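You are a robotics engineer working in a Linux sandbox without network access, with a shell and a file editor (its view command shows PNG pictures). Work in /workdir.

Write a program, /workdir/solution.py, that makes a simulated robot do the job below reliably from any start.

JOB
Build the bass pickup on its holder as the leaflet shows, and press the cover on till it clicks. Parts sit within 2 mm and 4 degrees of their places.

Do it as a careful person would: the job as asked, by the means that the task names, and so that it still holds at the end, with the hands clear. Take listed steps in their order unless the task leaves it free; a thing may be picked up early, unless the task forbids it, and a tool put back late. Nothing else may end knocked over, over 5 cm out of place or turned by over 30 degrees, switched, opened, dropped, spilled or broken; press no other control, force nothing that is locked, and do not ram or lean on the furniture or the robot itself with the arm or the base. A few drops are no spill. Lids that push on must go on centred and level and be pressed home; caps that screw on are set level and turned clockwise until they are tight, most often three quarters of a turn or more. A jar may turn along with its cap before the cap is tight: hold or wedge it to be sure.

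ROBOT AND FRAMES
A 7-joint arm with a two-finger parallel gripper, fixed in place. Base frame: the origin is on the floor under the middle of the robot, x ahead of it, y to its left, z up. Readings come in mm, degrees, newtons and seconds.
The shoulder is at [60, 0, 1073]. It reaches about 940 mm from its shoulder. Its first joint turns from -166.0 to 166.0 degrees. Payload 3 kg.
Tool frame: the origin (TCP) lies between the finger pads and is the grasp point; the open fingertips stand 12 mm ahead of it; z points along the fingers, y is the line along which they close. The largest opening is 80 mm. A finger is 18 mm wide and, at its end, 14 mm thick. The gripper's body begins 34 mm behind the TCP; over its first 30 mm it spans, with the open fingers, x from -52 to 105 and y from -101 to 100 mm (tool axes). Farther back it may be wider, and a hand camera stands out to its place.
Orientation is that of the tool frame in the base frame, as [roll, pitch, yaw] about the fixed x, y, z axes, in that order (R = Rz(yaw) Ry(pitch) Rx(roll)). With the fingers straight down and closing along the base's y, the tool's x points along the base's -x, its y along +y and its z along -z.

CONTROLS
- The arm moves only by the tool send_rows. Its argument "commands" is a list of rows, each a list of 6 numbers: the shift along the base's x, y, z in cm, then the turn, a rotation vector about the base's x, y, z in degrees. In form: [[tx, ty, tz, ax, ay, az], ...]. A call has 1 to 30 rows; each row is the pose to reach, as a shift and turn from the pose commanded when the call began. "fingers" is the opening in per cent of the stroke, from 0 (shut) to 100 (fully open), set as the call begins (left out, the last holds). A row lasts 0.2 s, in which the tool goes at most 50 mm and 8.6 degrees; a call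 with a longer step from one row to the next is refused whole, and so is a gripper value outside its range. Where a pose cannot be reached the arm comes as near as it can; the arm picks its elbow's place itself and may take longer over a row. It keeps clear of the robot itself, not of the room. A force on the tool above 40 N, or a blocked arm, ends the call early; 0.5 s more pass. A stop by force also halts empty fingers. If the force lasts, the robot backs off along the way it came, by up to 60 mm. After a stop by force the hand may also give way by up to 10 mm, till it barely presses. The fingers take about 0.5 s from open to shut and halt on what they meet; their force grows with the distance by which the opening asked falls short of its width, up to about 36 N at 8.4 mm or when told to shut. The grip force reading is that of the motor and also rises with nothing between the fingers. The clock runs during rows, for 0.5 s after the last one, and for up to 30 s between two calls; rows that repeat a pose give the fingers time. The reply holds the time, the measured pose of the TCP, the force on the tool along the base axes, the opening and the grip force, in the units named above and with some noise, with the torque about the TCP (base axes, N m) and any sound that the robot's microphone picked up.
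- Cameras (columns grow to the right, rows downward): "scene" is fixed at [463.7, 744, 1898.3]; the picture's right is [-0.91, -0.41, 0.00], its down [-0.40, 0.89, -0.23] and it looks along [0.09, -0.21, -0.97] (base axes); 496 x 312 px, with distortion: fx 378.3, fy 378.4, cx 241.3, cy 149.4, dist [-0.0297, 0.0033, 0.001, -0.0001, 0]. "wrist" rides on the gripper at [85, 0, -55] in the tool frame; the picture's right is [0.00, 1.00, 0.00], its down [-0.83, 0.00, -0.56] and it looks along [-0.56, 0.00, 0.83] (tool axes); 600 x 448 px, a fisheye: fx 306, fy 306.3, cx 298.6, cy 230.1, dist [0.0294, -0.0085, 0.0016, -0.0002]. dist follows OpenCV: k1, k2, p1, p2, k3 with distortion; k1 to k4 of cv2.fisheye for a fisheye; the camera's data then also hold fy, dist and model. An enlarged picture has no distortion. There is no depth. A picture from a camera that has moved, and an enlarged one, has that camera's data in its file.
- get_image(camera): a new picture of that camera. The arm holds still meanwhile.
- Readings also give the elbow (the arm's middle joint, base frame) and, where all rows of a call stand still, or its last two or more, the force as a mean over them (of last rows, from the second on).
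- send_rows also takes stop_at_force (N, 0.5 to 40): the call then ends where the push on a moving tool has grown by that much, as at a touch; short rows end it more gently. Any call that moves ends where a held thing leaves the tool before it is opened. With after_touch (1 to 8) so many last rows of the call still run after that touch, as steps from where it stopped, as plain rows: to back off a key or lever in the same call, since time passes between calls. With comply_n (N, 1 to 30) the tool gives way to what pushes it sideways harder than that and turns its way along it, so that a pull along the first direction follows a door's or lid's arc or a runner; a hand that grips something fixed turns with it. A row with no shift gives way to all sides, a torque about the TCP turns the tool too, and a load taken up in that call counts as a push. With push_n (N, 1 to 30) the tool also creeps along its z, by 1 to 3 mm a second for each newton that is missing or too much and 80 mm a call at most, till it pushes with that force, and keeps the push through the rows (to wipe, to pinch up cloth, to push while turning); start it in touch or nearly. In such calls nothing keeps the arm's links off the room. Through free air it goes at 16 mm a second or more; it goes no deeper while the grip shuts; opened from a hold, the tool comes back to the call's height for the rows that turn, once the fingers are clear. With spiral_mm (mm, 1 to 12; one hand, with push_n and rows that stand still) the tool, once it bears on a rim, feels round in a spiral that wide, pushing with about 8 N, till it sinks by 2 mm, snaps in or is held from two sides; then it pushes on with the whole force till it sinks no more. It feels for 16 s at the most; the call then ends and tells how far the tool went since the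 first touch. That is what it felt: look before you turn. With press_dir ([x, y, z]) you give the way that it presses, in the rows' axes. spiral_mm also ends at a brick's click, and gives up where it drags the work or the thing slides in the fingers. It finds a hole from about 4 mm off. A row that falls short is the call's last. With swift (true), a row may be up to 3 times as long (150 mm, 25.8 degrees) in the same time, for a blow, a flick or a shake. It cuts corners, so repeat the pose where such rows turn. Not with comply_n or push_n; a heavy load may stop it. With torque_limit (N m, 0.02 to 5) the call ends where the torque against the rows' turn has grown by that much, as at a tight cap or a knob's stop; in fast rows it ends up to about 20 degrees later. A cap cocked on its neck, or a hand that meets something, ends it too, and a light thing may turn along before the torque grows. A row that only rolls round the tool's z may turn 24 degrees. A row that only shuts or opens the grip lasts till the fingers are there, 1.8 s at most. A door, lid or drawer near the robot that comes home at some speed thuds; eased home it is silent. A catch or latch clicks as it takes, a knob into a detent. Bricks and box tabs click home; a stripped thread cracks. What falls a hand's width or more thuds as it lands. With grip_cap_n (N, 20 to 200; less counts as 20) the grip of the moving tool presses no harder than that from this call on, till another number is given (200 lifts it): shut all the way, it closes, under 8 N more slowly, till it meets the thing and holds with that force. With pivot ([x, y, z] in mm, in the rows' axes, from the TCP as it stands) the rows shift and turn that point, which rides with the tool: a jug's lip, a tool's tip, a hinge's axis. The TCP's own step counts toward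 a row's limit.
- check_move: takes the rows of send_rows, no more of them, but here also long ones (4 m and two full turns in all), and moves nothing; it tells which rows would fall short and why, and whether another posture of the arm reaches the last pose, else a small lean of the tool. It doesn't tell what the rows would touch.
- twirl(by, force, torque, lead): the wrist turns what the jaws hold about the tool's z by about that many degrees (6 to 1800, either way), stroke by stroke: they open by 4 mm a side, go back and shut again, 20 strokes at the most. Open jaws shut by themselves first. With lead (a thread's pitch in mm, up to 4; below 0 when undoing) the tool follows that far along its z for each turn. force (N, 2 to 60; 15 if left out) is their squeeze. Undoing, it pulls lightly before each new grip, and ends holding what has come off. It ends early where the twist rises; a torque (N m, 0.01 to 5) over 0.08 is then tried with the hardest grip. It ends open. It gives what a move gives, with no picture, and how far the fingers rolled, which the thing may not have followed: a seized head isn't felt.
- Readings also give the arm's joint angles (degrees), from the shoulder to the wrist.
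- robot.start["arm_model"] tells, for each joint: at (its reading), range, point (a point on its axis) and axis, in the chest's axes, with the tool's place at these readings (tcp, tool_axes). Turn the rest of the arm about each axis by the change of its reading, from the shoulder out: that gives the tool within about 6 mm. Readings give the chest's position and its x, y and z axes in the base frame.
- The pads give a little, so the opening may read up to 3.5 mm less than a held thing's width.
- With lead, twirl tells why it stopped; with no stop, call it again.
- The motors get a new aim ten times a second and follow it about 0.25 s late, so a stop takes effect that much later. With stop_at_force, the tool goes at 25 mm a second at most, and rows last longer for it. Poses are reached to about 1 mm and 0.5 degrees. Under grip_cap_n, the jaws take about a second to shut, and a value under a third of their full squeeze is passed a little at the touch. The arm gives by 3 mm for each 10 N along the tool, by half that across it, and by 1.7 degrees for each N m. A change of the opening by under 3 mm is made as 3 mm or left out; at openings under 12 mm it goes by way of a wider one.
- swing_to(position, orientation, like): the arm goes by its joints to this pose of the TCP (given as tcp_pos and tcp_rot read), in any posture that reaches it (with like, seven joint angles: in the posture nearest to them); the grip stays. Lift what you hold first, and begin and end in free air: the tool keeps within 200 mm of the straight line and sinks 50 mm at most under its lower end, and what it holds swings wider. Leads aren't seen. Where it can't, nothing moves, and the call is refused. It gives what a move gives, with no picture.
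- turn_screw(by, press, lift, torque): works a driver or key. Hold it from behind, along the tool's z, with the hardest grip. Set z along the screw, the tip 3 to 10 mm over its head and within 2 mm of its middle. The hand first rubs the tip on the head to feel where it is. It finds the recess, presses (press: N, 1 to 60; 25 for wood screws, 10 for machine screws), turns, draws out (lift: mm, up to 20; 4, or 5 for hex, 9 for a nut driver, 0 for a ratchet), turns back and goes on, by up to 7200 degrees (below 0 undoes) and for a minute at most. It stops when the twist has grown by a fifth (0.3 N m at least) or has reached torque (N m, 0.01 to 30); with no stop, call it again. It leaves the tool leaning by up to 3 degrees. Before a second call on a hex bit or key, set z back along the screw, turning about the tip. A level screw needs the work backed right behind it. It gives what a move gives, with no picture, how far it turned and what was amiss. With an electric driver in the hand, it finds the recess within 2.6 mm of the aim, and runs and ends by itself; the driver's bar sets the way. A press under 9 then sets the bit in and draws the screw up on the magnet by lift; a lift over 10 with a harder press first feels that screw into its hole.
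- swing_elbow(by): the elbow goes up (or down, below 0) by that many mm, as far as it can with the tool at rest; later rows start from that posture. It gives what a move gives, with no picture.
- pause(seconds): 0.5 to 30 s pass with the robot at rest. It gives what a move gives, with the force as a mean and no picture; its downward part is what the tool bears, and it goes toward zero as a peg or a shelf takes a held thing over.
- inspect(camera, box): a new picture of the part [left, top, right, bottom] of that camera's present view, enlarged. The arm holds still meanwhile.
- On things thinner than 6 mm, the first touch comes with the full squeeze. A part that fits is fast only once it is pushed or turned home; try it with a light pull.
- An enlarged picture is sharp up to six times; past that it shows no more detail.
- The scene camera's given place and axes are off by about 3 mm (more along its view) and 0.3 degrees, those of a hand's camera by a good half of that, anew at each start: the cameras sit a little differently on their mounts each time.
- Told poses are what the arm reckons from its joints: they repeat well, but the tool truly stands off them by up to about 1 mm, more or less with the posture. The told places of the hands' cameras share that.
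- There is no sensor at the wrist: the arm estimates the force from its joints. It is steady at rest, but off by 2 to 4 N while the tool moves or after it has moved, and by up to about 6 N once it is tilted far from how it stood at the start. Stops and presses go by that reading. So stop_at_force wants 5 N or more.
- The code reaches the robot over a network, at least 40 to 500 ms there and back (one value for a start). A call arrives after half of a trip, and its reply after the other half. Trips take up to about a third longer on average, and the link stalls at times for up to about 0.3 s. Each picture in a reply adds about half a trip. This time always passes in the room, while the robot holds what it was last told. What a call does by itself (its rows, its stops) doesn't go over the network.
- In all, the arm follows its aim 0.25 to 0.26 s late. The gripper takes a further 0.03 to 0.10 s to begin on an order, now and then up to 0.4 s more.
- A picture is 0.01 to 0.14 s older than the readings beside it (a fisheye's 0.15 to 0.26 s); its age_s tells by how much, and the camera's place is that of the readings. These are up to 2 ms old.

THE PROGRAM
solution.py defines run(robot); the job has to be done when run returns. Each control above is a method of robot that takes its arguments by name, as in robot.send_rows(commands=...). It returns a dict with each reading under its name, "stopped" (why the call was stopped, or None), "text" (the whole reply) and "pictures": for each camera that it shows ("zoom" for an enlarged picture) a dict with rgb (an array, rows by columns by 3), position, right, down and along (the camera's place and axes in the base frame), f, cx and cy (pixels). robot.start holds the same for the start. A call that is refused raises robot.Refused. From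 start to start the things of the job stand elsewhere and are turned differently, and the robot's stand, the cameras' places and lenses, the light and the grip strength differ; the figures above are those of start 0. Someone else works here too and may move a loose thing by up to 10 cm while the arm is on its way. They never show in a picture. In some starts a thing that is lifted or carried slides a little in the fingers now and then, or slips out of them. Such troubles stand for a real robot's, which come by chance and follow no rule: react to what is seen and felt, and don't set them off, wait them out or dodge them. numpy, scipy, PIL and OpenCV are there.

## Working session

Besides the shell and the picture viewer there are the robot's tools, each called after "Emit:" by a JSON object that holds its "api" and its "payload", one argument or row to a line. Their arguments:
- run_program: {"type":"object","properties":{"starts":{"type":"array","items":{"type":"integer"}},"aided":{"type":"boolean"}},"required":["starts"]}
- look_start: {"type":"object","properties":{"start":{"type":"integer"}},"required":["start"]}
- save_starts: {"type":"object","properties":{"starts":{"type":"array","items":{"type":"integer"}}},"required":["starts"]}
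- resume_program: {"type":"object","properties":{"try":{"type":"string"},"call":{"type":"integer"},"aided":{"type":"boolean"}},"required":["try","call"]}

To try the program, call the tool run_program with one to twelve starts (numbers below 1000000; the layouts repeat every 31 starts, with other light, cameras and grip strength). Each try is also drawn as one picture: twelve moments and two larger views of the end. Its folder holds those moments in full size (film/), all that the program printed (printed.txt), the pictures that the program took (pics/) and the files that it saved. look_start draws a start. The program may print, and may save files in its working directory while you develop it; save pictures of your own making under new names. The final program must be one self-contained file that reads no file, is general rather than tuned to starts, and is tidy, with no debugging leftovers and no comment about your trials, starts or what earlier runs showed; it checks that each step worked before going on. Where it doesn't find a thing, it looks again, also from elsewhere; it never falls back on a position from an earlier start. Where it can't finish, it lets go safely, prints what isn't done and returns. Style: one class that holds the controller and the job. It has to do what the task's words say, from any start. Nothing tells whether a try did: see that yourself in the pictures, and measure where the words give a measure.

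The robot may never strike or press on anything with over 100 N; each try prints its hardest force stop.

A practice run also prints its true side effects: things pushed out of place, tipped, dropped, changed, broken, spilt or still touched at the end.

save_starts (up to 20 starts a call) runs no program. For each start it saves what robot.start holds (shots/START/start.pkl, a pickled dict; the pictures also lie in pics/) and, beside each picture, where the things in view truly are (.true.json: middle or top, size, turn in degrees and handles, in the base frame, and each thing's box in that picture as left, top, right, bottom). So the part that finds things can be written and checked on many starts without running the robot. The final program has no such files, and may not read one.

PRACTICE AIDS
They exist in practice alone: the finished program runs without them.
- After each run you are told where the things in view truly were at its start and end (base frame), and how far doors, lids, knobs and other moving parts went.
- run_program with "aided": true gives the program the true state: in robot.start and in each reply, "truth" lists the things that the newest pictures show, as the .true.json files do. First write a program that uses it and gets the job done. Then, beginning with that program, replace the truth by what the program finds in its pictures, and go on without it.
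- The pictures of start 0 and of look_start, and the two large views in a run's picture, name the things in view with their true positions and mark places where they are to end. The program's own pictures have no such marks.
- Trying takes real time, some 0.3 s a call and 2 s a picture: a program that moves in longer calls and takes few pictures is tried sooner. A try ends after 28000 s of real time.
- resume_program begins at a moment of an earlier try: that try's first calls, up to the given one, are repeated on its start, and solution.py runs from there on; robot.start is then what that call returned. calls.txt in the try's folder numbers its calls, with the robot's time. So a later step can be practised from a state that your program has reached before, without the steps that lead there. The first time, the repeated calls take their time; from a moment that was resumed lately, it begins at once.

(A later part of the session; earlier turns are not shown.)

```bash
cd /workdir && sed -n 361,700p src/f_job.py; cat tmp/solution_wrap.py; cat tmp/ed.py; cat tmp/wrap.py; cat tmp/show.py
```

```text
        for turn, way in product(kind.alike, kind.grips):
            T = lying @ turn
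            frame = T @ way.frame
            if tilt(frame) > 45 or firm > way.firm or part.shape is POLE and abs(frame[2, 1]) > 0.15:
                continue
            for offset, pitch in product(way.offsets, PITCHES):
                grasp = grasp_pose(way, offset, pitch)
                cost = 0.03 * (abs(offset) + abs(pitch - kind.pitch)) + 0.02 * tilt(frame)
                options.append(Record(T=T, grasp=grasp, way=way, tool=T @ grasp, cost=cost, opening=None))
        options = self.reachable(options, HOVER - 15)
        queue = [(pick.cost, k) for k, pick in enumerate(options)]
        while queue:
            pick = options[(k := heappop(queue)[1])]
            if pick.opening:
                yield pick
                continue
            for stroke in (10, 5):
                room = room_for(hand(raised(pick.tool, 2.5), pick.way.width + stroke, stroke), others)
                if room > (2 if stroke == 10 else 0.5):
                    pick.opening = pick.way.width + stroke
                    pick.cost += 3 / min(room, 3) - stroke / 10
                    heappush(queue, (pick.cost, k))
                    break

    def placings(self, part, pick, targets, rise):
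        """The targets (pose, cost) at which the grasp can let go of the part, the best first."""
        others = self.things(but=part)
        places = self.reachable([Record(T=T, tool=T @ pick.grasp, cost=cost) for T, cost in targets], rise)
        for place in places:
            place.room = room_for(hand(raised(place.tool, 2), pick.way.width + 6, 6), others)
            if place.room > 0.5:
                place.cost += 2 / min(place.room, 2) + 0.002 * abs(place.posture - pick.posture).sum()
                yield place

    def best_seat(self, part, pick):
        kind = KINDS[part.shape.name]
        targets = [(raised(T, kind.drop), 0) for T in self.seats(part) if pick.way.firm]
        return min(self.placings(part, pick, targets, kind.entry + 20 - kind.drop),
                   key=lambda place: place.cost, default=None)

    def best_spot(self, part, pick):
        """A free spot on the bench to set the part down on, from where it can be taken well."""
        T = set_down_pose(part.shape, pick)[1]
        area, others, targets = self.work_area() @ pose(UP * -BENCH), self.things(but=part), []
        for x, y, turn in product(range(-100, 181, 28), range(-100, 101, 25), range(0, 360, 40)):
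            body = thing(part.shape, area @ pose((x, y, 0), UP * turn) @ T)
            if self.is_bare(body) and (room := gap(body, others, 30)) > 8:
                targets.append((body.T, 0.005 * self.range_of(body.T) - 0.1 * room))
        places = (place for place in self.placings(part, pick, targets, HOVER - 15) if place.room > 2)
        for place in islice(places, 40):
            place.rests = grounded(part.shape, squared(place.T), middle(part.shape, place.T))
            if self.grasp_cost(part, place.rests) < 4:
                return place
        return None

    def range_of(self, T):
        return norm(T[:2, 3] - self.arm.points[0, :2])

    def grasp_cost(self, part, T):
        """How hard it would be to grasp the part at T: firmly if it is upright, else so as to right it."""
        upright = lean_of(T) < 45
        picks = self.picks(thing(part.shape, T), self.things(but=part), firm=upright)
        return next((pick.cost for pick in picks if upright or set_down_pose(part.shape, pick)[0] < 100), 12)

    def plan_seating(self, part):
        """A grasp with which the part can be taken and seated, or None."""
        plans = []
        for pick in islice(self.picks(part, self.things(but=part), firm=True), 60):
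            if place := self.best_seat(part, pick):
                plans.append((pick.cost + place.cost, len(plans), pick))
            if len(plans) == 4:
                break
        return min(plans)[2] if plans else None

    def plan_moving(self, part):
        """A grasp with which the part can be set down upright on a free spot, or None."""
        picks = sorted(islice(self.picks(part, self.things(but=part), firm=False), 100),
                       key=lambda pick: pick.cost + 0.1 * set_down_pose(part.shape, pick)[0])
        return next((pick for pick in picks[:3] + picks[3::12] if self.best_spot(part, pick)), None)

    def plan(self, part):
        return part.shape is ORDER[len(self.built)] and self.plan_seating(part) or self.plan_moving(part)

    def hooks(self, part):
        """Ways to set the corner of one open finger on the part's top, in a hole if it has one; the best first."""
        points, options = points_of(part), []
        top = pose((*middle(part.shape, part.T)[:2], BENCH + np.ptp(points[:, 2])))
        for x, turn, pitch, roll in product(KINDS[part.shape.name].catches, range(0, 360, 8),
                                            (15, 35, 45, 52, 59, 66), (20, -20, 8, -8)):
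            tool = top @ pose(part.T[:3, 0] * (x, x, 0), UP * turn) @ hook_pose(pitch, roll)
            options.append(Record(tool=tool, cost=0.02 * (pitch + abs(x)) + 8 / abs(roll)))
        return (hook for hook in self.reachable(options, 12, least=-2)
                if room_for(hand(hook.tool, 80), self.things(but=part)) > 2)

    def plan_drag(self, part):
        """A hook and a pull that bring the part within the hand's reach, or nearer to it."""
        hooks, others, drags = list(islice(self.hooks(part), 40)), self.things(but=part), []
        least = min(6, gap(thing(part.shape, raised(part.T, 2)), others) - 1)
        for pull in PULLS if hooks else ():
            path = [thing(part.shape, pose(pull * share + UP * 2) @ part.T) for share in np.linspace(0.1, 1, 10)]
            slides = self.is_bare(path[-1]) and all(gap(body, others) > least for body in path)
            if slides and (hook := self.hook_for(pull, hooks, others)):
                cost = 0.3 * hook.cost + 0.02 * self.range_of(path[-1].T) - 0.05 * gap(path[-1], others, 30)
                pick = next(self.picks(thing(part.shape, pose(pull) @ part.T), others, firm=False), None)
                drags.append(Record(hook=hook, pull=pull, cost=cost + (pick.cost if pick else 12)))
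        return min(drags, key=lambda drag: drag.cost, default=None)

    def hook_for(self, pull, hooks, others):
        """The first of the hooks from which arm and hand can make the pull, or None."""
        paths = np.array([[pose(pull * share) @ hook.tool for share in np.linspace(0, 1, 6)] for hook in hooks])
        starts = np.repeat([hook.posture for hook in hooks], 6, 0)
        postures, reached = follow(self.arm, starts, np.concatenate(paths))
        rooms = np.where(reached, self.arm_room(postures), -np.inf).reshape(-1, 6)
        clear = rooms.min(1) > np.minimum(rooms[:, 0] - 1, 4)
        return next((hook for hook, path, usable in zip(hooks, paths, clear)
                     if usable and all(room_for(hand(T, 80), others) > 2 for T in path)), None)

    def blocker_of(self, part):
        """The loose part that lies on this one or keeps the fingers from it, or None."""
        neighbours = [other for other in self.loose if other is not part]
        if pick := next(self.picks(part, self.fixtures + self.built, firm=False), None):
            bodies = hand(pick.tool, pick.opening, 10)
            return min((other for other in neighbours if gap(other, bodies) < 3),
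                       key=lambda other: gap(other, bodies), default=None)
        return None

    # -------------------------------------------------------- handling

    def examine(self, part):
        """Looks at the part from close by. Returns the last view and a grasp, or None for the grasp."""
        views = self.behold(part, self.plan(part))
        self.locate(part, views, rough=True)
        return views[-1], self.plan(part)

    def take(self, part, pick, view):
        """Grips the part and lifts it."""
        part.T, part.pick = pick.T, pick
        self.travel(pick.posture, raised(pick.tool, HOVER - 15))
        self.move(raised(pick.tool, 24), rest=3, opening=pick.opening)
        self.feel(raised(pick.tool, 2), pace=3)
        self.locate(part, [view, self.look_at(part)])
        if self.feel(part.T @ pick.grasp) > 2.5:
            raise InterruptedError(f"something keeps the fingers from the {part.shape.name}")
        self.send(np.zeros((1, 6)), opening=0)
        if not max(0.5, pick.way.width - 4) < self.opening < pick.way.width + 1.5:
            self.set_fingers(pick.opening)
            raise InterruptedError(f"the fingers missed the {part.shape.name}")
        offset = step_between(inv(pick.grasp), inv(self.tool) @ part.T)
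        part.in_hand = nudged(inv(pick.grasp), offset * (1, 0, 1, 0, 1, 0))
        self.held, self.loose = part, [other for other in self.loose if other is not part]
        self.move(raised(self.aim, 8), pace=4)
        self.move(raised(self.aim, HOVER - 8))

    def let_go(self):
        """Opens the fingers a little, lifts them clear and opens them wide."""
        part, self.held = self.held, None
        part.T = self.tool @ part.in_hand
        self.set_fingers(part.pick.way.width + 6)
        self.move(raised(self.aim, 24), pace=8)
        self.move(raised(self.aim, 16), opening=80, rest=1)

    def put_down(self):
        """Sets the held part down on a free spot of the bench."""
        part = self.held
        if (place := self.best_spot(part, part.pick)) is None:
            raise RuntimeError(f"there is no free spot for the {part.shape.name}")
        self.travel(place.posture, raised(place.tool, HOVER - 15))
        held = fit_held(part, self.tool, self.look_at(self.bodies_at(self.tool)[-1]))
        part.in_hand = inv(self.tool) @ held.T if held.score > SEEN else part.in_hand
        goal = place.T @ inv(part.in_hand)
        self.move(raised(goal, 10))
        self.feel(raised(goal, -1), force=6)
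        self.let_go()
        part.T = place.rests
        self.loose.append(part)

    def drag(self, hook, pull):
        """Draws a part over the bench with one finger, and looks where it has come to lie."""
        self.travel(hook.posture, raised(hook.tool, 12))
        self.feel(raised(hook.tool, -5), force=6, pace=1)
        self.move(raised(self.aim, -1), rest=1)
        self.feel(pose(pull) @ self.aim, force=18, pace=4)
        self.move(raised(self.aim, 25), pace=6)
        self.viewpoints = cycle(VIEWPOINTS)
        self.survey()

    def seat(self, place):
        """Carries the held part to its seat, sets it in and checks that it sits there."""
        part, kind, base = self.held, KINDS[self.held.shape.name], self.base_of(self.held)
        seat = inv(base.T) @ raised(place.T, -kind.drop)
        self.travel_beside(place.posture, raised(place.tool, kind.entry + 20 - kind.drop))
        side_view = self.sight(base, seat)
        self.move(raised(base.T @ seat, kind.entry + 16) @ inv(part.in_hand))
        for shift in ((0, 0), (0, 0), (0.9, 0), (-0.9, 0), (0, 0.8), (0, -0.8)):
            self.move(raised(base.T @ seat, kind.entry + 4) @ inv(part.in_hand), pace=8)
            self.sight(base, seat, [side_view])
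            self.line_up(raised(base.T @ seat @ pose((*shift, 0)), kind.entry + 1.5))
            if self.feel(raised(self.aim, kind.drop - kind.entry - 2.5), force=8, pace=1.5) < 2.6 + kind.proud:
                break
            self.move(raised(self.aim, kind.entry / 2), pace=4)
        else:
            self.shaken = True
            self.move(raised(self.aim, 30), pace=8)
            self.put_down()
            raise InterruptedError(f"the {part.shape.name} does not go into its seat")
        self.let_go()
        part.T = base.T @ seat
        (self.built if self.sits(part, [self.look_at(part, margin=25)]) else self.loose).append(part)

    def sits(self, part, views):
        """Whether the views show the part in the seat where it is supposed to be. Notes where it is."""
        kind, seat = KINDS[part.shape.name], part.T
        result = fit_resting(part, views, [other for other in self.built if other is not part])
        ends = np.outer(SIDES, AHEAD * part.shape.size[0]) + UP * part.shape.size[2] / 2
        miss = apply(result.T, ends) - apply(seat, ends)
        good = norm(miss[:, :2], axis=1).max() < 2 and miss[:, 2].max() < 1.8 + kind.proud and tilt(result.T) < 5
        if result.score > SEEN and not (good and part.shape is POLE):
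            part.T = result.T
        return good and result.score > SEEN

    def review(self):
        """After a knock, counts the uppermost parts as loose again, till one is seen to sit in its place."""
        while self.shaken and self.built and not self.sits(self.built[-1], self.behold(self.built[-1])):
            self.loose.append(self.built.pop())
        self.shaken = False

    def press_cover(self):
        """Presses on the cover's long edges, beside the pole pieces, harder each time till it clicks."""
        back = raised(self.built[-1].T, COVER.size[2])
        touches = self.reachable([Record(tool=back @ turn @ tip_pose(pitch), cost=0.02 * pitch)
                                  for turn, pitch in product(spins(180), (0, 10, 20, 30))], 20)
        if not touches:
            raise RuntimeError("the fingers cannot reach the cover")
        touch = touches[0]
        self.set_fingers(13)
        self.travel(touch.posture, raised(touch.tool, 20))
        for force in (32, 35, 38):
            self.move(raised(touch.tool, 4))
            self.feel(raised(touch.tool, -20), force, pace=1)
            self.clicked = bool(re.search("heard:.*(snap|click)", self.reply["text"]))
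            if self.clicked:
                return
        self.move(raised(touch.tool, 25), pace=8)
        self.loose.append(self.built.pop())
        print("Trying again: the cover did not click.")

    def advance(self):
        """Seats the next part, or first makes that possible: by moving it, or what is in its way."""
        form = ORDER[len(self.built)]
        if not self.held:
            parts = [part for part in self.loose if part.shape is form]
            if not parts:
                raise InterruptedError(f"the {form.name} was not found")
            part = max(parts, key=lambda part: part.score)
            view, pick = self.examine(part)
            if not pick and (blocker := self.blocker_of(part)):
                part = blocker
                view, pick = self.examine(part)
            if not pick:
                if (drag := self.plan_drag(part)) is None:
                    self.decoys.append(middle(part.shape, part.T))
                    raise InterruptedError(f"the {part.shape.name} cannot be reached")
                return self.drag(drag.hook, drag.pull)
            self.take(part, pick, view)
        place = self.held.shape is form and self.best_seat(self.held, self.held.pick)
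        return self.seat(place) if place else self.put_down()

    def lift(self):
        self.move(raised(self.aim, max(0, BENCH + 95 - self.aim[2, 3])), pace=10)

    def recover(self):
        """Lifts the hand clear and, if it is empty, looks over the bench anew."""
        self.lift()
        if not self.fixtures:
            self.find_fixtures()
        if not self.held:
            self.review()
            self.survey()
        self.mishap = None

    def withdraw(self):
        """Sets down whatever is still held, and takes the open hand clear."""
        with suppress(InterruptedError, RuntimeError):
            if self.held:
                self.put_down()
        with suppress(InterruptedError):
            if self.held:
                self.feel(raised(self.aim, BENCH - lowest(self.bodies_at(self.aim)[-1])), pace=5)
                self.let_go()
        with suppress(InterruptedError):
            self.lift()
            self.set_fingers(80)

    def build(self):
        """Works on till the cover clicks, or till many steps in a row have brought nothing."""
        best = idle = 0
        while not self.clicked:
            try:
                if self.mishap or self.bare is None:
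                    self.recover()
                if len(self.built) < len(ORDER):
                    self.advance()
                else:
                    self.press_cover()
            except InterruptedError as mishap:
                print(f"Trying again: {mishap}.")
                self.mishap = mishap
            idle += 1
            if len(self.built) > best:
                best, idle, self.viewpoints = len(self.built), 0, cycle(VIEWPOINTS)
            if idle == PATIENCE:
                raise RuntimeError(self.mishap or "the next part does not go into its seat")

    def run(self):
        try:
            self.build()
            print("The pickup is built, and its cover has clicked home.")
        except RuntimeError as trouble:
            left = [f"seat the {form.name}" for form in ORDER[len(self.built):]] + ["press the cover home"]
            print(f"Giving up: {trouble}. Not done: {', '.join(left)}.")
        self.withdraw()


def run(robot):
    PickupBuilder(robot).run()
import sys
sys.path.insert(0, '/workdir/tmp')
from wrap import run
def sub(f,*pairs):
    p='/workdir/src/'+f+'.py'; s=open(p).read()
    for a,b in zip(pairs[::2],pairs[1::2]):
        if isinstance(a,tuple):
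            assert s.count(a[0])==1,(f,a[0],s.count(a[0])); i=s.index(a[0]); j=s.index(a[1],i+1); s=s[:i]+b+s[j:]
        else:
            assert s.count(a)==1,(f,a,s.count(a)); s=s.replace(a,b)
    open(p,'w').write(s)
# dev wrapper: loads src/*.py, logs calls and views to log.txt / log.pkl
import sys,glob,pickle,time,os,traceback
def load_program():
    G={'__name__':'prog'}
    src=''.join(open(f).read() for f in sorted(glob.glob('/workdir/src/*.py')))
    open('program.py','w').write(src)
    exec(compile(src,'program.py','exec'),G); return G
def run(robot,hook=None):
    G=load_program(); np=G['np']; G['cv2'].setNumThreads(1); B=G['PickupBuilder']; np.set_printoptions(precision=1,suppress=True,linewidth=200)
    log=[]; views=[]; t0=time.time(); me=[]; out=open('log.txt','w'); depth=[0]; calls=[0]
    def P(T): return f"[{T[0,3]:.1f} {T[1,3]:.1f} {T[2,3]:.1f} h{G['heading'](T[:3,0]):.1f} t{G['tilt'](T):.1f}]"
    def say(*a): print(f"{me[0].reply['time_s']:.0f}" if me else '',*a,flush=True,file=out)
    def loud(*a): say('!!',*a); print(f"{me[0].reply['time_s']:.0f}" if me else '',*[str(x)[:110] for x in a])
    G['print']=loud
    def wrap(name,after=None,before=None):
        if not hasattr(B,name): return
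        f=getattr(B,name)
        def g(self,*a,**k):
            me[:]=[self]
            if before: before(self,*a,**k)
            r=f(self,*a,**k)
            if after: after(self,r,*a,**k)
            return r
        setattr(B,name,g)
    last=[None]; ins=robot.inspect
    def inspect(**k):
        r=ins(**k); last[0]=r.get('truth'); return r
    robot.inspect=inspect
    NAMES={'baseplate':'pickup baseplate','magnet':'bar magnet','coil':'wound coil','pole piece':'pole piece','cover':'pickup cover'}
    def err(form,T,k,R):
        c=[np.array(t['centre']) for t in views[k]['truth'] or [] if t['name']==NAMES.get(form.name) and 'centre' in t]
        if not c: return ''
        m=G['middle'](form,T); return 'E '+str(R@min((m-x for x in c),key=G['norm']))
    def zoomed(s,v,box):
        v.k=len(views); views.append(dict(truth=last[0],rgb=v.rgb,T=v.T,f=v.f,centre=v.centre,tool=s.tool,opening=s.opening,time=s.reply['time_s']))
    wrap('zoom',zoomed)
    def fitter(name,get):
        f=G[name]
        def g(*a,**k):
            c=time.process_time(); depth[0]+=1; r=f(*a,**k); depth[0]-=1
            if depth[0]: return r
            form,start,vs,covers,extra=get(*a,**k); ks=[v.k for v in vs]
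            log.append(dict(name=form.name,kind=name,views=ks,T=r.T,score=r.score,start=start,covers=[(c_.shape.name,c_.T) for c_ in list(covers)+vs[-1].covers[3:]],**extra))
            d=G['step_between'](start,r.T); R=me[0].tool[:3,:3]; x=G['unit'](np.cross(R[:,1],[0,0,-1])); R=np.array([x,np.cross([0,0,1],x),[0,0,1]])
            say(f' fit#{len(log)-1} {name[4:8]} {form.name[:4]} v{ks} {r.score:.2f} {P(r.T)} d',np.r_[R@d[:3],R@d[3:]],err(form,r.T,ks[-1],R)); return r
        G[name]=g
    fitter('best_fit',lambda form,starts,vs,spread,covers=(),*a,**k:(form,starts[0],vs,covers,{}))
    fitter('fit_resting',lambda part,vs,covers=(),rough=False:(part.shape,part.T,vs,covers,dict(rough=rough,eye=part.eye)))
    fitter('fit_held',lambda part,tool,v:(part.shape,tool@part.in_hand,[v],(),dict(in_hand=part.in_hand,tool=tool)))
    wrap('survey',lambda s,r,*a,**k: (say('survey v%d'%(len(views)-4),' '.join(f"{p.shape.name[:4]}{P(p.T)}{p.score:.2f}" for p in s.loose)),state(s,'survey')))
    wrap('find_fixtures',lambda s,r: say('fixtures',[P(p.T) for p in s.fixtures],s.camera[:3,3]))
    def noted(s,reply,aim=None,touching=False):
        if aim is None: return
        calls[0]+=1
        extra=[l for l in reply['text'].splitlines() if any(w in l.lower() for w in ('heard',))]
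        if reply['stopped'] or extra: say('  stop' if reply['stopped'] else '  snd',np.array(reply['tcp_pos']),'F',np.array(reply['force']),'w',reply['grip_width'],(reply['stopped'] or '')[11:].split(';')[0][:70],*extra)
    wrap('note',None,noted)
    wrap('swing',lambda s,r,q,T=None: say('  swing',P(s.aim),q.round().astype(int),'off',(s.joints-q).round()[[0,2]],'room',s.arm_room([q,s.joints]).round()))
    wrap('feel',lambda s,r,goal,*a,**k: say('  feel left %.1f'%r,'F',np.array(s.reply['force'])))
    def lined(s,r,goal): say('  lined',G['step_between'](goal,s.tool@s.held.in_hand).round(2).tolist(),'calls',calls[0]-lined.n)
    wrap('line_up',lined,lambda s,g: setattr(lined,'n',calls[0]))
    def pitch(T): return round(np.degrees(np.arctan2(T[2,0],-T[2,2])))
    states=[]
    def state(s,what):
        rec=lambda L:[(p.shape.name,p.T,getattr(p,'eye',None)) for p in L]
        states.append(dict(what=what,time=s.reply['time_s'],joints=s.joints,fixtures=rec(s.fixtures),built=rec(s.built),loose=rec(s.loose)))
    wrap('plan',lambda s,r,part,*a,**k: (state(s,'plan'),say(f'plan st{len(states)-1}',part.shape.name,r and (P(r.tool),'w',r.way.width,'p',pitch(r.tool),round(float(r.cost),1),r.opening))))
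    wrap('take',lambda s,r,part,pick,v: say('TOOK',part.shape.name,'w',s.opening))
    wrap('sits',lambda s,r,part,*a: say('SITS',part.shape.name,r) if r else loud('not seated',part.shape.name))
    wrap('put_down',None,lambda s: loud('put_down',s.held.shape.name))
    wrap('drag',None,lambda s,touch,pull: loud('drag',pull,'p',pitch(touch.tool),'r%.0f'%np.degrees(np.arcsin(touch.tool[2,1])),'room %.0f'%s.arm_room(touch.posture)[0]))
    def sent(s,r,steps,*a,**k):
        room=s.arm_room(s.joints)[0]
        if room<30 or G['norm'](G['step_between'](s.aim,s.tool)[:3])>3: say('   sent',np.array(steps[-1],float)[:3],'err',G['step_between'](s.aim,s.tool)[:3],'q',s.joints.round().astype(int),'room %.0f'%room,'F',np.array(s.reply['force']))
    wrap('send',sent)
    wrap('advance',None,lambda s: say('-- advance',len(s.built)))
    if hook: hook(G,B,wrap,say,P)
    try: G['run'](robot)
    except Exception: traceback.print_exc(file=out); print(traceback.format_exc()[-300:])
    finally:
        pickle.dump(dict(log=log,views=views,states=states,start={k:v for k,v in robot.start.items()}),open('log.pkl','wb'))
        loud(f'built {len(me[0].built)} real {time.time()-t0:.0f}s cpu {time.process_time():.0f}s views {len(views)}')
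# show.py run ncols scale fit... (vN = plain view)
from data import *
FORM={f.name:f for f in (PLATE,MAGNET,COIL,POLE,COVER,HOLDER,BOARD,LEAFLET)}
def loadrun(r):
    d=pickle.load(open(glob.glob(f'/workdir/runs/{r}/log.pkl')[0],'rb'))
    def view(k):
        v=d['views'][k]; V=make_view(v['rgb'],v['T'],v['f'],v['centre'],hand(v['tool'],v['opening'])[:2]); V.tool=v['tool']; V.opening=v['opening']; return V
    return d,view
def label(im,t): cv2.putText(im,t,(5,20),0,.6,(0,0,255),2); return im
if __name__=='__main__':
    d,view=loadrun(sys.argv[1]); sc=float(sys.argv[3]); ims=[]
    for a in sys.argv[4:]:
        if a[0]=='v': ims.append(label(draw(view(int(a[1:])),[],sc),a)); continue
        im=None
        for n,col in zip(a.split('+'),[(255,0,255),(0,255,0),(255,255,0)]):
            f=d['log'][int(n)]; v=view(f['views'][-1])
            im=draw(v,[(FORM[f['name']],f['T'])],sc,im,col,[thing(FORM[n_],T) for n_,T in f['covers']])
        ims.append(label(im,a))
    montage(ims,int(sys.argv[2]))
def restore(d,k):
    st=d['states'][k]
    class R: Refused=RuntimeError; start=d['start']
    B=PickupBuilder(R); mk=lambda L:[thing(FORM[n],T,eye=e,score=1) for n,T,e in L]
    B.fixtures,B.built,B.loose,B.joints=mk(st['fixtures']),mk(st['built']),mk(st['loose']),st['joints']; B.tool=B.aim=tool_poses(B.arm,B.joints)[0]; return B
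def nearest(B,q,bodies):
    c=np.einsum("nkij,kj->nki",link_frames(B.arm,q)[:,B.arm.links,:3],B.arm.centres)[0]
    D=np.array([distance(c,b)-B.arm.radii for b in bodies]); i,k=np.unravel_index(D.argmin(),D.shape)
    return f'{bodies[i].shape.name} ball{k} link{B.arm.links[k]} {D.min():.0f} at {c[k].round()}'
```

```bash
cd /workdir && rm -rf tmp/src_ctx7 && cp -r src tmp/src_ctx7 && cat src/*.py > solution.py && python -c "import solution" && nproc && free -g | head -2
```

```text
2
               total        used        free      shared  buff/cache   available
Mem:               3           0           2           0           0           3
```

Emit:
{"api": "run_program", "payload": {
  "starts": [186,187,188,189,193,194,197,205],
  "aided": false
}}

```text
start 186: the program ran to its end; ended at 708 s after 358 calls; force stops 0; side effects: none; picture: runs/030_start186/film.png
truly, at the start (base frame, mm): pickup baseplate middle [411.0, 430.0, 925.0], turned -70.0 degrees; bar magnet middle [650.0, 438.0, 903.0], turned -113.0 degrees; wound coil middle [713.0, 399.0, 907.0], turned -5.0 degrees; pole piece middle [546.0, 416.0, 909.0], turned 153.0 degrees; pole piece middle [566.0, 560.0, 915.0], turned -12.0 degrees; pole piece middle [479.0, 411.0, 909.0], turned 117.0 degrees; pole piece middle [470.0, 560.0, 909.0], turned -60.0 degrees; pickup cover middle [720.0, 517.0, 912.0], turned 18.0 degrees; leaflet middle [555.0, 258.0, 1033.0], turned 180.0 degrees; pickup parts board middle [415.0, 512.0, 908.0], turned 180.0 degrees
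truly, at the end (base frame, mm): pickup baseplate middle [565.0, 512.0, 930.0], turned 0.0 degrees; wound coil middle [566.0, 512.0, 937.0], turned 0.0 degrees; pole piece middle [537.0, 512.0, 940.0], turned -177.0 degrees; pole piece middle [594.0, 511.0, 940.0], turned -103.0 degrees; pole piece middle [575.0, 512.0, 940.0], turned 147.0 degrees; pole piece middle [556.0, 512.0, 940.0], turned -59.0 degrees; pickup cover middle [565.0, 512.0, 936.0], turned 0.0 degrees; pickup parts board middle [415.0, 512.0, 908.0], turned -180.0 degrees; leaflet middle [555.0, 258.0, 1033.0], turned 180.0 degrees; blue bar clamp handle middle [558.0, 659.0, 747.0], turned to -0.0 degrees (shut 0.0, open 360.0); blue bar clamp pad middle [654.0, 659.0, 747.0], slid to -0.0 (shut 0.0, open 25.0); blue bar clamp jaw middle [615.0, 660.0, 734.0], slid to 0.0 (shut 0.0, open 420.0); fret spacing card middle [948.0, 501.0, 902.0], turned 118.0 degrees; blue bar clamp middle [740.0, 660.0, 734.0], turned -180.0 degrees; grey bar clamp handle middle [538.0, 669.0, 608.0], turned to 0.0 degrees (shut 0.0, open 360.0); outer handscrew handle middle [945.0, 323.0, 926.0], turned to -0.0 degrees (shut 0.0, open 360.0)
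truly, parts that move: blue bar clamp handle turns from 0 (shut) to 360 (open) degrees: -0 at the start, -0 to -0 on the way, -0 at the end; blue bar clamp jaw slides from 0 (shut) to 420 (open) mm: 0 at the start, 0 to 0 on the way, 0 at the end; blue bar clamp pad slides from 0 (shut) to 25 (open) mm: -0 at the start, -0 to -0 on the way, -0 at the end; grey bar clamp handle turns from 0 (shut) to 360 (open) degrees: 0 at the start, 0 to 0 on the way, 0 at the end; grey bar clamp jaw slides from 0 (shut) to 420 (open) mm: 0 at the start, 0 to 0 on the way, 0 at the end; outer handscrew handle turns from 0 (shut) to 360 (open) degrees: -0 at the start, -0 to -0 on the way, -0 at the end; handscrew jaw turns from -12 (shut) to 38 (open) degrees: -0 at the start, -0 to -0 on the way, -0 at the end; inner handscrew handle turns from 0 (shut) to 360 (open) degrees: -0 at the start, -0 to -0 on the way, -0 at the end
Trying again: the fingers missed the magnet.
Trying again: the pole piece is not where it was.
Trying again: the pole piece cannot be reached.
The pickup is built, and its cover has clicked home.

start 187: the program ran to its end; ended at 589 s after 267 calls; force stops 0; side effects: none; picture: runs/030_start187/film.png
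truly, at the start (base frame, mm): pickup baseplate middle [640.0, 168.0, 925.0], turned -4.0 degrees; bar magnet middle [718.0, 121.0, 903.0], turned 47.0 degrees; wound coil middle [762.0, 94.0, 907.0], turned -104.0 degrees; pole piece middle [593.0, -8.0, 909.0], turned -99.0 degrees; pole piece middle [602.0, 47.0, 909.0], turned 61.0 degrees; pole piece middle [619.0, 25.0, 909.0], turned 66.0 degrees; pole piece middle [679.0, -14.0, 909.0], turned -52.0 degrees; pickup cover middle [779.0, -94.0, 912.0], turned 146.0 degrees; leaflet middle [542.0, -162.0, 1033.0], turned 138.0 degrees; pickup parts board middle [578.0, 142.0, 908.0], turned 130.0 degrees
truly, at the end (base frame, mm): pickup baseplate middle [691.0, 33.0, 930.0], turned -45.0 degrees; wound coil middle [692.0, 33.0, 937.0], turned -45.0 degrees; pole piece middle [672.0, 53.0, 940.0], turned -65.0 degrees; pole piece middle [685.0, 40.0, 940.0], turned -28.0 degrees; pole piece middle [699.0, 26.0, 940.0], turned 123.0 degrees; pole piece middle [712.0, 13.0, 940.0], turned -144.0 degrees; pickup cover middle [691.0, 33.0, 936.0], turned 135.0 degrees; pickup parts board middle [578.0, 142.0, 908.0], turned 130.0 degrees; leaflet middle [542.0, -162.0, 1033.0], turned 138.0 degrees; blue bar clamp handle middle [790.0, 142.0, 747.0], turned to -0.0 degrees (shut 0.0, open 360.0); blue bar clamp pad middle [858.0, 74.0, 747.0], slid to -0.0 (shut 0.0, open 25.0); blue bar clamp jaw middle [831.0, 102.0, 734.0], slid to 0.0 (shut 0.0, open 420.0); fret spacing card middle [954.0, -246.0, 902.0], turned 73.0 degrees; blue bar clamp middle [919.0, 14.0, 734.0], turned 135.0 degrees; grey bar clamp handle middle [783.0, 163.0, 608.0], turned to 0.0 degrees (shut 0.0, open 360.0); grey bar clamp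 pad middle [851.0, 96.0, 608.0], slid to 0.0 (shut 0.0, open 25.0)
truly, parts that move: blue bar clamp handle turns from 0 (shut) to 360 (open) degrees: -0 at the start, -0 to -0 on the way, -0 at the end; blue bar clamp jaw slides from 0 (shut) to 420 (open) mm: 0 at the start, 0 to 0 on the way, 0 at the end; blue bar clamp pad slides from 0 (shut) to 25 (open) mm: -0 at the start, -0 to -0 on the way, -0 at the end; grey bar clamp handle turns from 0 (shut) to 360 (open) degrees: 0 at the start, 0 to 0 on the way, 0 at the end; grey bar clamp jaw slides from 0 (shut) to 420 (open) mm: 0 at the start, 0 to 0 on the way, 0 at the end; grey bar clamp pad slides from 0 (shut) to 25 (open) mm: 0 at the start, 0 to 0 on the way, 0 at the end; outer handscrew handle turns from 0 (shut) to 360 (open) degrees: -0 at the start, -0 to -0 on the way, -0 at the end; handscrew jaw turns from -12 (shut) to 38 (open) degrees: -0 at the start, -0 to -0 on the way, -0 at the end
The pickup is built, and its cover has clicked home.

start 188: the program ran to its end; ended at 570 s after 273 calls; force stops 0; side effects: none; picture: runs/030_start188/film.png
truly, at the start (base frame, mm): pickup baseplate middle [460.0, 558.0, 920.0], turned 162.0 degrees; bar magnet middle [499.0, 375.0, 903.0], turned -131.0 degrees; wound coil middle [515.0, 569.0, 907.0], turned -73.0 degrees; pole piece middle [665.0, 516.0, 909.0], turned 55.0 degrees; pole piece middle [580.0, 534.0, 909.0], turned 158.0 degrees; pole piece middle [378.0, 442.0, 918.0], turned 156.0 degrees; pole piece middle [377.0, 335.0, 909.0], turned -69.0 degrees; pickup cover middle [665.0, 423.0, 912.0], turned -90.0 degrees; leaflet middle [501.0, 209.0, 1033.0], turned -178.0 degrees; pickup parts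 board middle [377.0, 471.0, 908.0], turned 171.0 degrees
truly, at the end (base frame, mm): pickup baseplate middle [515.0, 462.0, 930.0], turned 180.0 degrees; wound coil middle [516.0, 463.0, 937.0], turned 0.0 degrees; pole piece middle [544.0, 463.0, 940.0], turned 146.0 degrees; pole piece middle [525.0, 463.0, 940.0], turned -158.0 degrees; pole piece middle [487.0, 463.0, 940.0], turned 167.0 degrees; pole piece middle [506.0, 463.0, 940.0], turned -130.0 degrees; pickup cover middle [515.0, 462.0, 936.0], turned 0.0 degrees; pickup parts board middle [377.0, 471.0, 908.0], turned 171.0 degrees; leaflet middle [501.0, 209.0, 1033.0], turned -178.0 degrees; blue bar clamp handle middle [509.0, 609.0, 747.0], turned to -0.0 degrees (shut 0.0, open 360.0); blue bar clamp jaw middle [565.0, 609.0, 734.0], slid to 0.0 (shut 0.0, open 420.0); fret spacing card middle [899.0, 451.0, 902.0], turned 118.0 degrees; blue bar clamp middle [690.0, 609.0, 734.0], turned 180.0 degrees; grey bar clamp handle middle [489.0, 619.0, 608.0], turned to 0.0 degrees (shut 0.0, open 360.0); outer handscrew handle middle [895.0, 273.0, 926.0], turned to -0.0 degrees (shut 0.0, open 360.0); grey bar clamp jaw middle [545.0, 619.0, 594.0], slid to 0.0 (shut 0.0, open 420.0)
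truly, parts that move: blue bar clamp handle turns from 0 (shut) to 360 (open) degrees: -0 at the start, -0 to -0 on the way, -0 at the end; blue bar clamp jaw slides from 0 (shut) to 420 (open) mm: 0 at the start, 0 to 0 on the way, 0 at the end; grey bar clamp handle turns from 0 (shut) to 360 (open) degrees: 0 at the start, 0 to 0 on the way, 0 at the end; grey bar clamp jaw slides from 0 (shut) to 420 (open) mm: 0 at the start, 0 to 0 on the way, 0 at the end; outer handscrew handle turns from 0 (shut) to 360 (open) degrees: -0 at the start, -0 to -0 on the way, -0 at the end; blue bar clamp pad slides from 0 (shut) to 25 (open) mm: -0 at the start, -0 to -0 on the way, -0 at the end; grey bar clamp pad slides from 0 (shut) to 25 (open) mm: 0 at the start, 0 to 0 on the way, 0 at the end; handscrew jaw turns from -12 (shut) to 38 (open) degrees: -0 at the start, -0 to -0 on the way, -0 at the end
The pickup is built, and its cover has clicked home.

start 189: the program ran to its end; ended at 549 s after 273 calls; force stops 0; side effects: none; picture: runs/030_start189/film.png
truly, at the start (base frame, mm): pickup baseplate middle [311.0, 563.0, 919.0], turned 24.0 degrees; bar magnet middle [492.0, 537.0, 903.0], turned -176.0 degrees; wound coil middle [622.0, 491.0, 907.0], turned -22.0 degrees; pole piece middle [616.0, 403.0, 909.0], turned -10.0 degrees; pole piece middle [558.0, 438.0, 909.0], turned -63.0 degrees; pole piece middle [413.0, 328.0, 909.0], turned 110.0 degrees; pole piece middle [472.0, 343.0, 909.0], turned 115.0 degrees; pickup cover middle [723.0, 366.0, 912.0], turned 172.0 degrees; leaflet middle [455.0, 208.0, 1033.0], turned 180.0 degrees
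truly, at the end (base frame, mm): pickup baseplate middle [465.0, 462.0, 930.0], turned 0.0 degrees; wound coil middle [464.0, 462.0, 937.0], turned 0.0 degrees; pole piece middle [455.0, 462.0, 940.0], turned 5.0 degrees; pole piece middle [493.0, 463.0, 940.0], turned -77.0 degrees; pole piece middle [436.0, 462.0, 940.0], turned 169.0 degrees; pole piece middle [474.0, 462.0, 940.0], turned 175.0 degrees; pickup cover middle [465.0, 462.0, 936.0], turned -180.0 degrees; pickup parts board middle [326.0, 468.0, 908.0], turned -174.0 degrees; leaflet middle [455.0, 208.0, 1033.0], turned 180.0 degrees; blue bar clamp handle middle [459.0, 609.0, 747.0], turned to -0.0 degrees (shut 0.0, open 360.0); blue bar clamp pad middle [554.0, 609.0, 747.0], slid to -0.0 (shut 0.0, open 25.0); blue bar clamp jaw middle [515.0, 609.0, 734.0], slid to 0.0 (shut 0.0, open 420.0); fret spacing card middle [849.0, 451.0, 902.0], turned 118.0 degrees; blue bar clamp middle [640.0, 609.0, 734.0], turned 180.0 degrees; grey bar clamp handle middle [439.0, 619.0, 608.0], turned to 0.0 degrees (shut 0.0, open 360.0); outer handscrew handle middle [845.0, 273.0, 926.0], turned to -0.0 degrees (shut 0.0, open 360.0)
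truly, parts that move: blue bar clamp handle turns from 0 (shut) to 360 (open) degrees: -0 at the start, -0 to -0 on the way, -0 at the end; blue bar clamp jaw slides from 0 (shut) to 420 (open) mm: 0 at the start, 0 to 0 on the way, 0 at the end; blue bar clamp pad slides from 0 (shut) to 25 (open) mm: -0 at the start, -0 to -0 on the way, -0 at the end; grey bar clamp handle turns from 0 (shut) to 360 (open) degrees: 0 at the start, 0 to 0 on the way, 0 at the end; grey bar clamp jaw slides from 0 (shut) to 420 (open) mm: 0 at the start, 0 to 0 on the way, 0 at the end; outer handscrew handle turns from 0 (shut) to 360 (open) degrees: -0 at the start, -0 to -0 on the way, -0 at the end; handscrew jaw turns from -12 (shut) to 38 (open) degrees: -0 at the start, -0 to -0 on the way, -0 at the end; inner handscrew handle turns from 0 (shut) to 360 (open) degrees: -0 at the start, -0 to -0 on the way, -0 at the end
The pickup is built, and its cover has clicked home.

start 193: the program ran to its end; ended at 649 s after 305 calls; force stops 0; side effects: none; picture: runs/030_start193/film.png
truly, at the start (base frame, mm): pickup baseplate middle [649.0, 469.0, 922.0], turned 80.0 degrees; bar magnet middle [407.0, 533.0, 903.0], turned -123.0 degrees; wound coil middle [626.0, 453.0, 907.0], turned -132.0 degrees; pole piece middle [291.0, 438.0, 918.0], turned -19.0 degrees; pole piece middle [548.0, 563.0, 909.0], turned 162.0 degrees; pole piece middle [419.0, 351.0, 909.0], turned -175.0 degrees; pole piece middle [395.0, 331.0, 909.0], turned 3.0 degrees; pickup cover middle [500.0, 360.0, 912.0], turned 167.0 degrees; leaflet middle [455.0, 208.0, 1033.0], turned 180.0 degrees; pickup parts board middle [308.0, 453.0, 908.0], turned 174.0 degrees
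truly, at the end (base frame, mm): pickup baseplate middle [466.0, 462.0, 930.0], turned 180.0 degrees; wound coil middle [466.0, 463.0, 937.0], turned 180.0 degrees; pole piece middle [456.0, 462.0, 940.0], turned -35.0 degrees; pole piece middle [495.0, 462.0, 940.0], turned -123.0 degrees; pole piece middle [475.0, 462.0, 940.0], turned 140.0 degrees; pole piece middle [437.0, 462.0, 940.0], turned -58.0 degrees; pickup cover middle [466.0, 462.0, 936.0], turned -180.0 degrees; pickup parts board middle [308.0, 453.0, 908.0], turned 174.0 degrees; leaflet middle [455.0, 208.0, 1033.0], turned 180.0 degrees; blue bar clamp handle middle [459.0, 609.0, 747.0], turned to -0.0 degrees (shut 0.0, open 360.0); blue bar clamp jaw middle [515.0, 609.0, 734.0], slid to 0.0 (shut 0.0, open 420.0); fret spacing card middle [849.0, 451.0, 902.0], turned 118.0 degrees; blue bar clamp middle [640.0, 609.0, 734.0], turned 180.0 degrees; grey bar clamp handle middle [439.0, 619.0, 608.0], turned to 0.0 degrees (shut 0.0, open 360.0); outer handscrew handle middle [845.0, 273.0, 926.0], turned to -0.0 degrees (shut 0.0, open 360.0); grey bar clamp jaw middle [495.0, 619.0, 594.0], slid to 0.0 (shut 0.0, open 420.0)
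truly, parts that move: outer handscrew handle turns from 0 (shut) to 360 (open) degrees: -0 at the start, -0 to -0 on the way, -0 at the end; handscrew jaw turns from -12 (shut) to 38 (open) degrees: -0 at the start, -0 to -0 on the way, -0 at the end; inner handscrew handle turns from 0 (shut) to 360 (open) degrees: -0 at the start, -0 to -0 on the way, -0 at the end; blue bar clamp jaw slides from 0 (shut) to 420 (open) mm: 0 at the start, 0 to 0 on the way, 0 at the end; blue bar clamp handle turns from 0 (shut) to 360 (open) degrees: -0 at the start, -0 to -0 on the way, -0 at the end; grey bar clamp handle turns from 0 (shut) to 360 (open) degrees: 0 at the start, 0 to 0 on the way, 0 at the end; grey bar clamp jaw slides from 0 (shut) to 420 (open) mm: 0 at the start, 0 to 0 on the way, 0 at the end
Trying again: the magnet is not where it was.
The pickup is built, and its cover has clicked home.

start 194: the program ran to its end; ended at 1904 s after 3070 calls; force stops 0; side effects: none; picture: runs/030_start194/film.png
truly, at the start (base frame, mm): pickup baseplate middle [377.0, 672.0, 913.0], turned -30.0 degrees; bar magnet middle [284.0, 597.0, 920.0], turned -90.0 degrees; wound coil middle [556.0, 663.0, 907.0], turned 18.0 degrees; pole piece middle [296.0, 536.0, 918.0], turned 114.0 degrees; pole piece middle [293.0, 443.0, 909.0], turned -145.0 degrees; pole piece middle [383.0, 543.0, 905.0], turned 91.0 degrees; pole piece middle [338.0, 545.0, 918.0], turned 16.0 degrees; pickup cover middle [640.0, 491.0, 912.0], turned -23.0 degrees; leaflet middle [458.0, 310.0, 1033.0], turned 180.0 degrees; pickup parts board middle [315.0, 562.0, 908.0], turned 180.0 degrees
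truly, at the end (base frame, mm): pickup baseplate middle [465.0, 562.0, 930.0], turned 180.0 degrees; bar magnet middle [465.0, 563.0, 927.0], turned 180.0 degrees; wound coil middle [466.0, 562.0, 937.0], turned 0.0 degrees; pole piece middle [296.0, 536.0, 918.0], turned 114.0 degrees; pole piece middle [293.0, 443.0, 909.0], turned -145.0 degrees; pole piece middle [383.0, 543.0, 905.0], turned 91.0 degrees; pole piece middle [338.0, 545.0, 918.0], turned 16.0 degrees; pickup cover middle [640.0, 491.0, 912.0], turned -23.0 degrees; pickup parts board middle [315.0, 562.0, 908.0], turned 180.0 degrees; leaflet middle [458.0, 310.0, 1033.0], turned 180.0 degrees; blue bar clamp handle middle [459.0, 709.0, 747.0], turned to -0.0 degrees (shut 0.0, open 360.0); blue bar clamp jaw middle [515.0, 709.0, 734.0], slid to 0.0 (shut 0.0, open 420.0); blue bar clamp pad middle [554.0, 709.0, 747.0], slid to -0.0 (shut 0.0, open 25.0)
truly, parts that move: blue bar clamp handle turns from 0 (shut) to 360 (open) degrees: -0 at the start, -0 to -0 on the way, -0 at the end; blue bar clamp jaw slides from 0 (shut) to 420 (open) mm: 0 at the start, 0 to 0 on the way, 0 at the end; blue bar clamp pad slides from 0 (shut) to 25 (open) mm: -0 at the start, -0 to -0 on the way, -0 at the end; grey bar clamp handle turns from 0 (shut) to 360 (open) degrees: 0 at the start, 0 to 0 on the way, 0 at the end; grey bar clamp pad slides from 0 (shut) to 25 (open) mm: 0 at the start, 0 to 0 on the way, 0 at the end; grey bar clamp jaw slides from 0 (shut) to 420 (open) mm: 0 at the start, 0 to 0 on the way, 0 at the end; outer handscrew handle turns from 0 (shut) to 360 (open) degrees: -0 at the start, -0 to -0 on the way, -0 at the end
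Giving up: maximum recursion depth exceeded. Not done: seat the pole piece, seat the pole piece, seat the pole piece, seat the pole piece, seat the cover, press the cover home.

start 197: the program ran to its end; ended at 612 s after 289 calls; force stops 0; side effects: none; picture: runs/030_start197/film.png
truly, at the start (base frame, mm): pickup baseplate middle [326.0, 449.0, 925.0], turned 136.0 degrees; bar magnet middle [434.0, 588.0, 903.0], turned -68.0 degrees; wound coil middle [680.0, 437.0, 907.0], turned -26.0 degrees; pole piece middle [442.0, 390.0, 909.0], turned 17.0 degrees; pole piece middle [558.0, 568.0, 909.0], turned 124.0 degrees; pickup cover middle [759.0, 543.0, 912.0], turned 119.0 degrees; pickup parts board middle [350.0, 499.0, 908.0], turned 178.0 degrees; leaflet middle [505.0, 258.0, 1033.0], turned 180.0 degrees
truly, at the end (base frame, mm): pickup baseplate middle [516.0, 512.0, 930.0], turned -180.0 degrees; bar magnet middle [516.0, 513.0, 927.0], turned 0.0 degrees; wound coil middle [516.0, 512.0, 937.0], turned 0.0 degrees; pole piece middle [525.0, 512.0, 940.0], turned 121.0 degrees; pole piece middle [544.0, 512.0, 940.0], turned 159.0 degrees; pole piece middle [506.0, 512.0, 940.0], turned 170.0 degrees; pole piece middle [487.0, 512.0, 940.0], turned -160.0 degrees; pickup cover middle [516.0, 512.0, 936.0], turned 180.0 degrees; pickup parts board middle [350.0, 499.0, 908.0], turned 178.0 degrees; leaflet middle [505.0, 258.0, 1033.0], turned 180.0 degrees; blue bar clamp handle middle [509.0, 659.0, 747.0], turned to -0.0 degrees (shut 0.0, open 360.0); blue bar clamp pad middle [604.0, 659.0, 747.0], slid to -0.0 (shut 0.0, open 25.0); blue bar clamp jaw middle [565.0, 659.0, 734.0], slid to 0.0 (shut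 0.0, open 420.0); fret spacing card middle [899.0, 501.0, 902.0], turned 118.0 degrees; blue bar clamp middle [690.0, 659.0, 734.0], turned 180.0 degrees; grey bar clamp handle middle [489.0, 669.0, 608.0], turned to 0.0 degrees (shut 0.0, open 360.0)
truly, parts that move: blue bar clamp handle turns from 0 (shut) to 360 (open) degrees: -0 at the start, -0 to -0 on the way, -0 at the end; blue bar clamp jaw slides from 0 (shut) to 420 (open) mm: 0 at the start, 0 to 0 on the way, 0 at the end; blue bar clamp pad slides from 0 (shut) to 25 (open) mm: -0 at the start, -0 to -0 on the way, -0 at the end; grey bar clamp handle turns from 0 (shut) to 360 (open) degrees: 0 at the start, 0 to 0 on the way, 0 at the end; grey bar clamp jaw slides from 0 (shut) to 420 (open) mm: 0 at the start, 0 to 0 on the way, 0 at the end; outer handscrew handle turns from 0 (shut) to 360 (open) degrees: -0 at the start, -0 to -0 on the way, -0 at the end; handscrew jaw turns from -12 (shut) to 38 (open) degrees: -0 at the start, -0 to -0 on the way, -0 at the end; inner handscrew handle turns from 0 (shut) to 360 (open) degrees: -0 at the start, -0 to -0 on the way, -0 at the end
The pickup is built, and its cover has clicked home.

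start 205: the program ran to its end; ended at 992 s after 456 calls; force stops 0; side effects: none; picture: runs/030_start205/film.png
truly, at the start (base frame, mm): pickup baseplate middle [303.0, 621.0, 925.0], turned -91.0 degrees; bar magnet middle [523.0, 696.0, 903.0], turned 95.0 degrees; wound coil middle [616.0, 669.0, 907.0], turned 87.0 degrees; pole piece middle [560.0, 486.0, 909.0], turned -178.0 degrees; pole piece middle [329.0, 716.0, 909.0], turned -143.0 degrees; pole piece middle [453.0, 564.0, 909.0], turned -146.0 degrees; pickup cover middle [527.0, 595.0, 912.0], turned 101.0 degrees; pickup parts board middle [284.0, 587.0, 908.0], turned 179.0 degrees; leaflet middle [398.0, 357.0, 1033.0], turned -179.0 degrees
truly, at the end (base frame, mm): pickup baseplate middle [415.0, 612.0, 930.0], turned 180.0 degrees; wound coil middle [415.0, 613.0, 937.0], turned 180.0 degrees; pole piece middle [425.0, 613.0, 940.0], turned -104.0 degrees; pole piece middle [386.0, 613.0, 940.0], turned -99.0 degrees; pole piece middle [443.0, 613.0, 940.0], turned -47.0 degrees; pole piece middle [406.0, 613.0, 940.0], turned 130.0 degrees; pickup cover middle [415.0, 612.0, 936.0], turned -180.0 degrees; pickup parts board middle [284.0, 587.0, 908.0], turned 179.0 degrees; leaflet middle [400.0, 357.0, 1033.0], turned -179.0 degrees; blue bar clamp handle middle [409.0, 759.0, 747.0], turned to -0.0 degrees (shut 0.0, open 360.0); blue bar clamp pad middle [505.0, 759.0, 747.0], slid to -0.0 (shut 0.0, open 25.0); blue bar clamp jaw middle [465.0, 759.0, 734.0], slid to 0.0 (shut 0.0, open 420.0); fret spacing card middle [799.0, 601.0, 902.0], turned 118.0 degrees; blue bar clamp middle [590.0, 759.0, 734.0], turned 180.0 degrees; grey bar clamp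 handle middle [389.0, 769.0, 608.0], turned to 0.0 degrees (shut 0.0, open 360.0); grey bar clamp pad middle [485.0, 769.0, 608.0], slid to 0.0 (shut 0.0, open 25.0)
truly, parts that move: blue bar clamp handle turns from 0 (shut) to 360 (open) degrees: -0 at the start, -0 to -0 on the way, -0 at the end; blue bar clamp jaw slides from 0 (shut) to 420 (open) mm: 0 at the start, 0 to 0 on the way, 0 at the end; blue bar clamp pad slides from 0 (shut) to 25 (open) mm: -0 at the start, -0 to -0 on the way, -0 at the end; grey bar clamp handle turns from 0 (shut) to 360 (open) degrees: 0 at the start, 0 to 0 on the way, 0 at the end; grey bar clamp pad slides from 0 (shut) to 25 (open) mm: 0 at the start, 0 to 0 on the way, 0 at the end; grey bar clamp jaw slides from 0 (shut) to 420 (open) mm: 0 at the start, 0 to 0 on the way, 0 at the end; outer handscrew handle turns from 0 (shut) to 360 (open) degrees: -0 at the start, -0 to -0 on the way, -0 at the end; handscrew jaw turns from -12 (shut) to 38 (open) degrees: -0 at the start, -0 to -0 on the way, -0 at the end
Trying again: the part slipped out of the fingers.
The pickup is built, and its cover has clicked home.
```

```bash
cd /workdir; ls runs/030_start194 | head; grep -n "" runs/030_start194/calls.txt | sed -n '120,175p' | cut -c1-220
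```

```text
calls.txt
film
film.png
pics
printed.txt
solution.py
120:120 278.9 s inspect
121:121 281.2 s send_rows
122:122 282.3 s send_rows
123:123 283.6 s pause
124:124 283.8 s inspect
125:125 287.0 s send_rows
126:126 289.4 s send_rows
127:127 290.7 s send_rows
128:128 292.0 s send_rows
129:129 293.2 s send_rows
130:130 294.4 s pause
131:131 294.6 s inspect
132:132 303.3 s send_rows
133:133 305.3 s send_rows
134:134 307.1 s send_rows
135:135 308.9 s send_rows
136:136 311.2 s send_rows
137:137 313.0 s swing_to
138:138 314.6 s send_rows
139:139 316.4 s send_rows
140:140 318.0 s send_rows
141:141 319.6 s send_rows
142:142 321.1 s send_rows
143:143 322.8 s send_rows
144:144 324.3 s send_rows
145:145 326.0 s send_rows
146:146 327.6 s send_rows
147:147 329.2 s send_rows
148:148 330.9 s send_rows
149:149 332.5 s send_rows
150:150 334.1 s send_rows
151:151 335.6 s send_rows
152:152 337.2 s send_rows
153:153 338.8 s send_rows
154:154 340.4 s send_rows
155:155 342.1 s send_rows
156:156 343.8 s send_rows
157:157 345.5 s send_rows
158:158 347.1 s send_rows
159:159 348.7 s send_rows
160:160 350.3 s send_rows
161:161 351.9 s send_rows
162:162 353.6 s send_rows
163:163 355.2 s send_rows
164:164 356.9 s send_rows
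165:165 358.6 s send_rows
166:166 360.2 s send_rows
167:167 361.8 s send_rows
168:168 363.5 s send_rows
169:169 365.1 s send_rows
170:170 366.8 s send_rows
171:171 368.5 s send_rows
172:172 370.2 s send_rows
173:173 371.8 s send_rows
174:174 373.4 s send_rows
175:175 375.1 s send_rows
```

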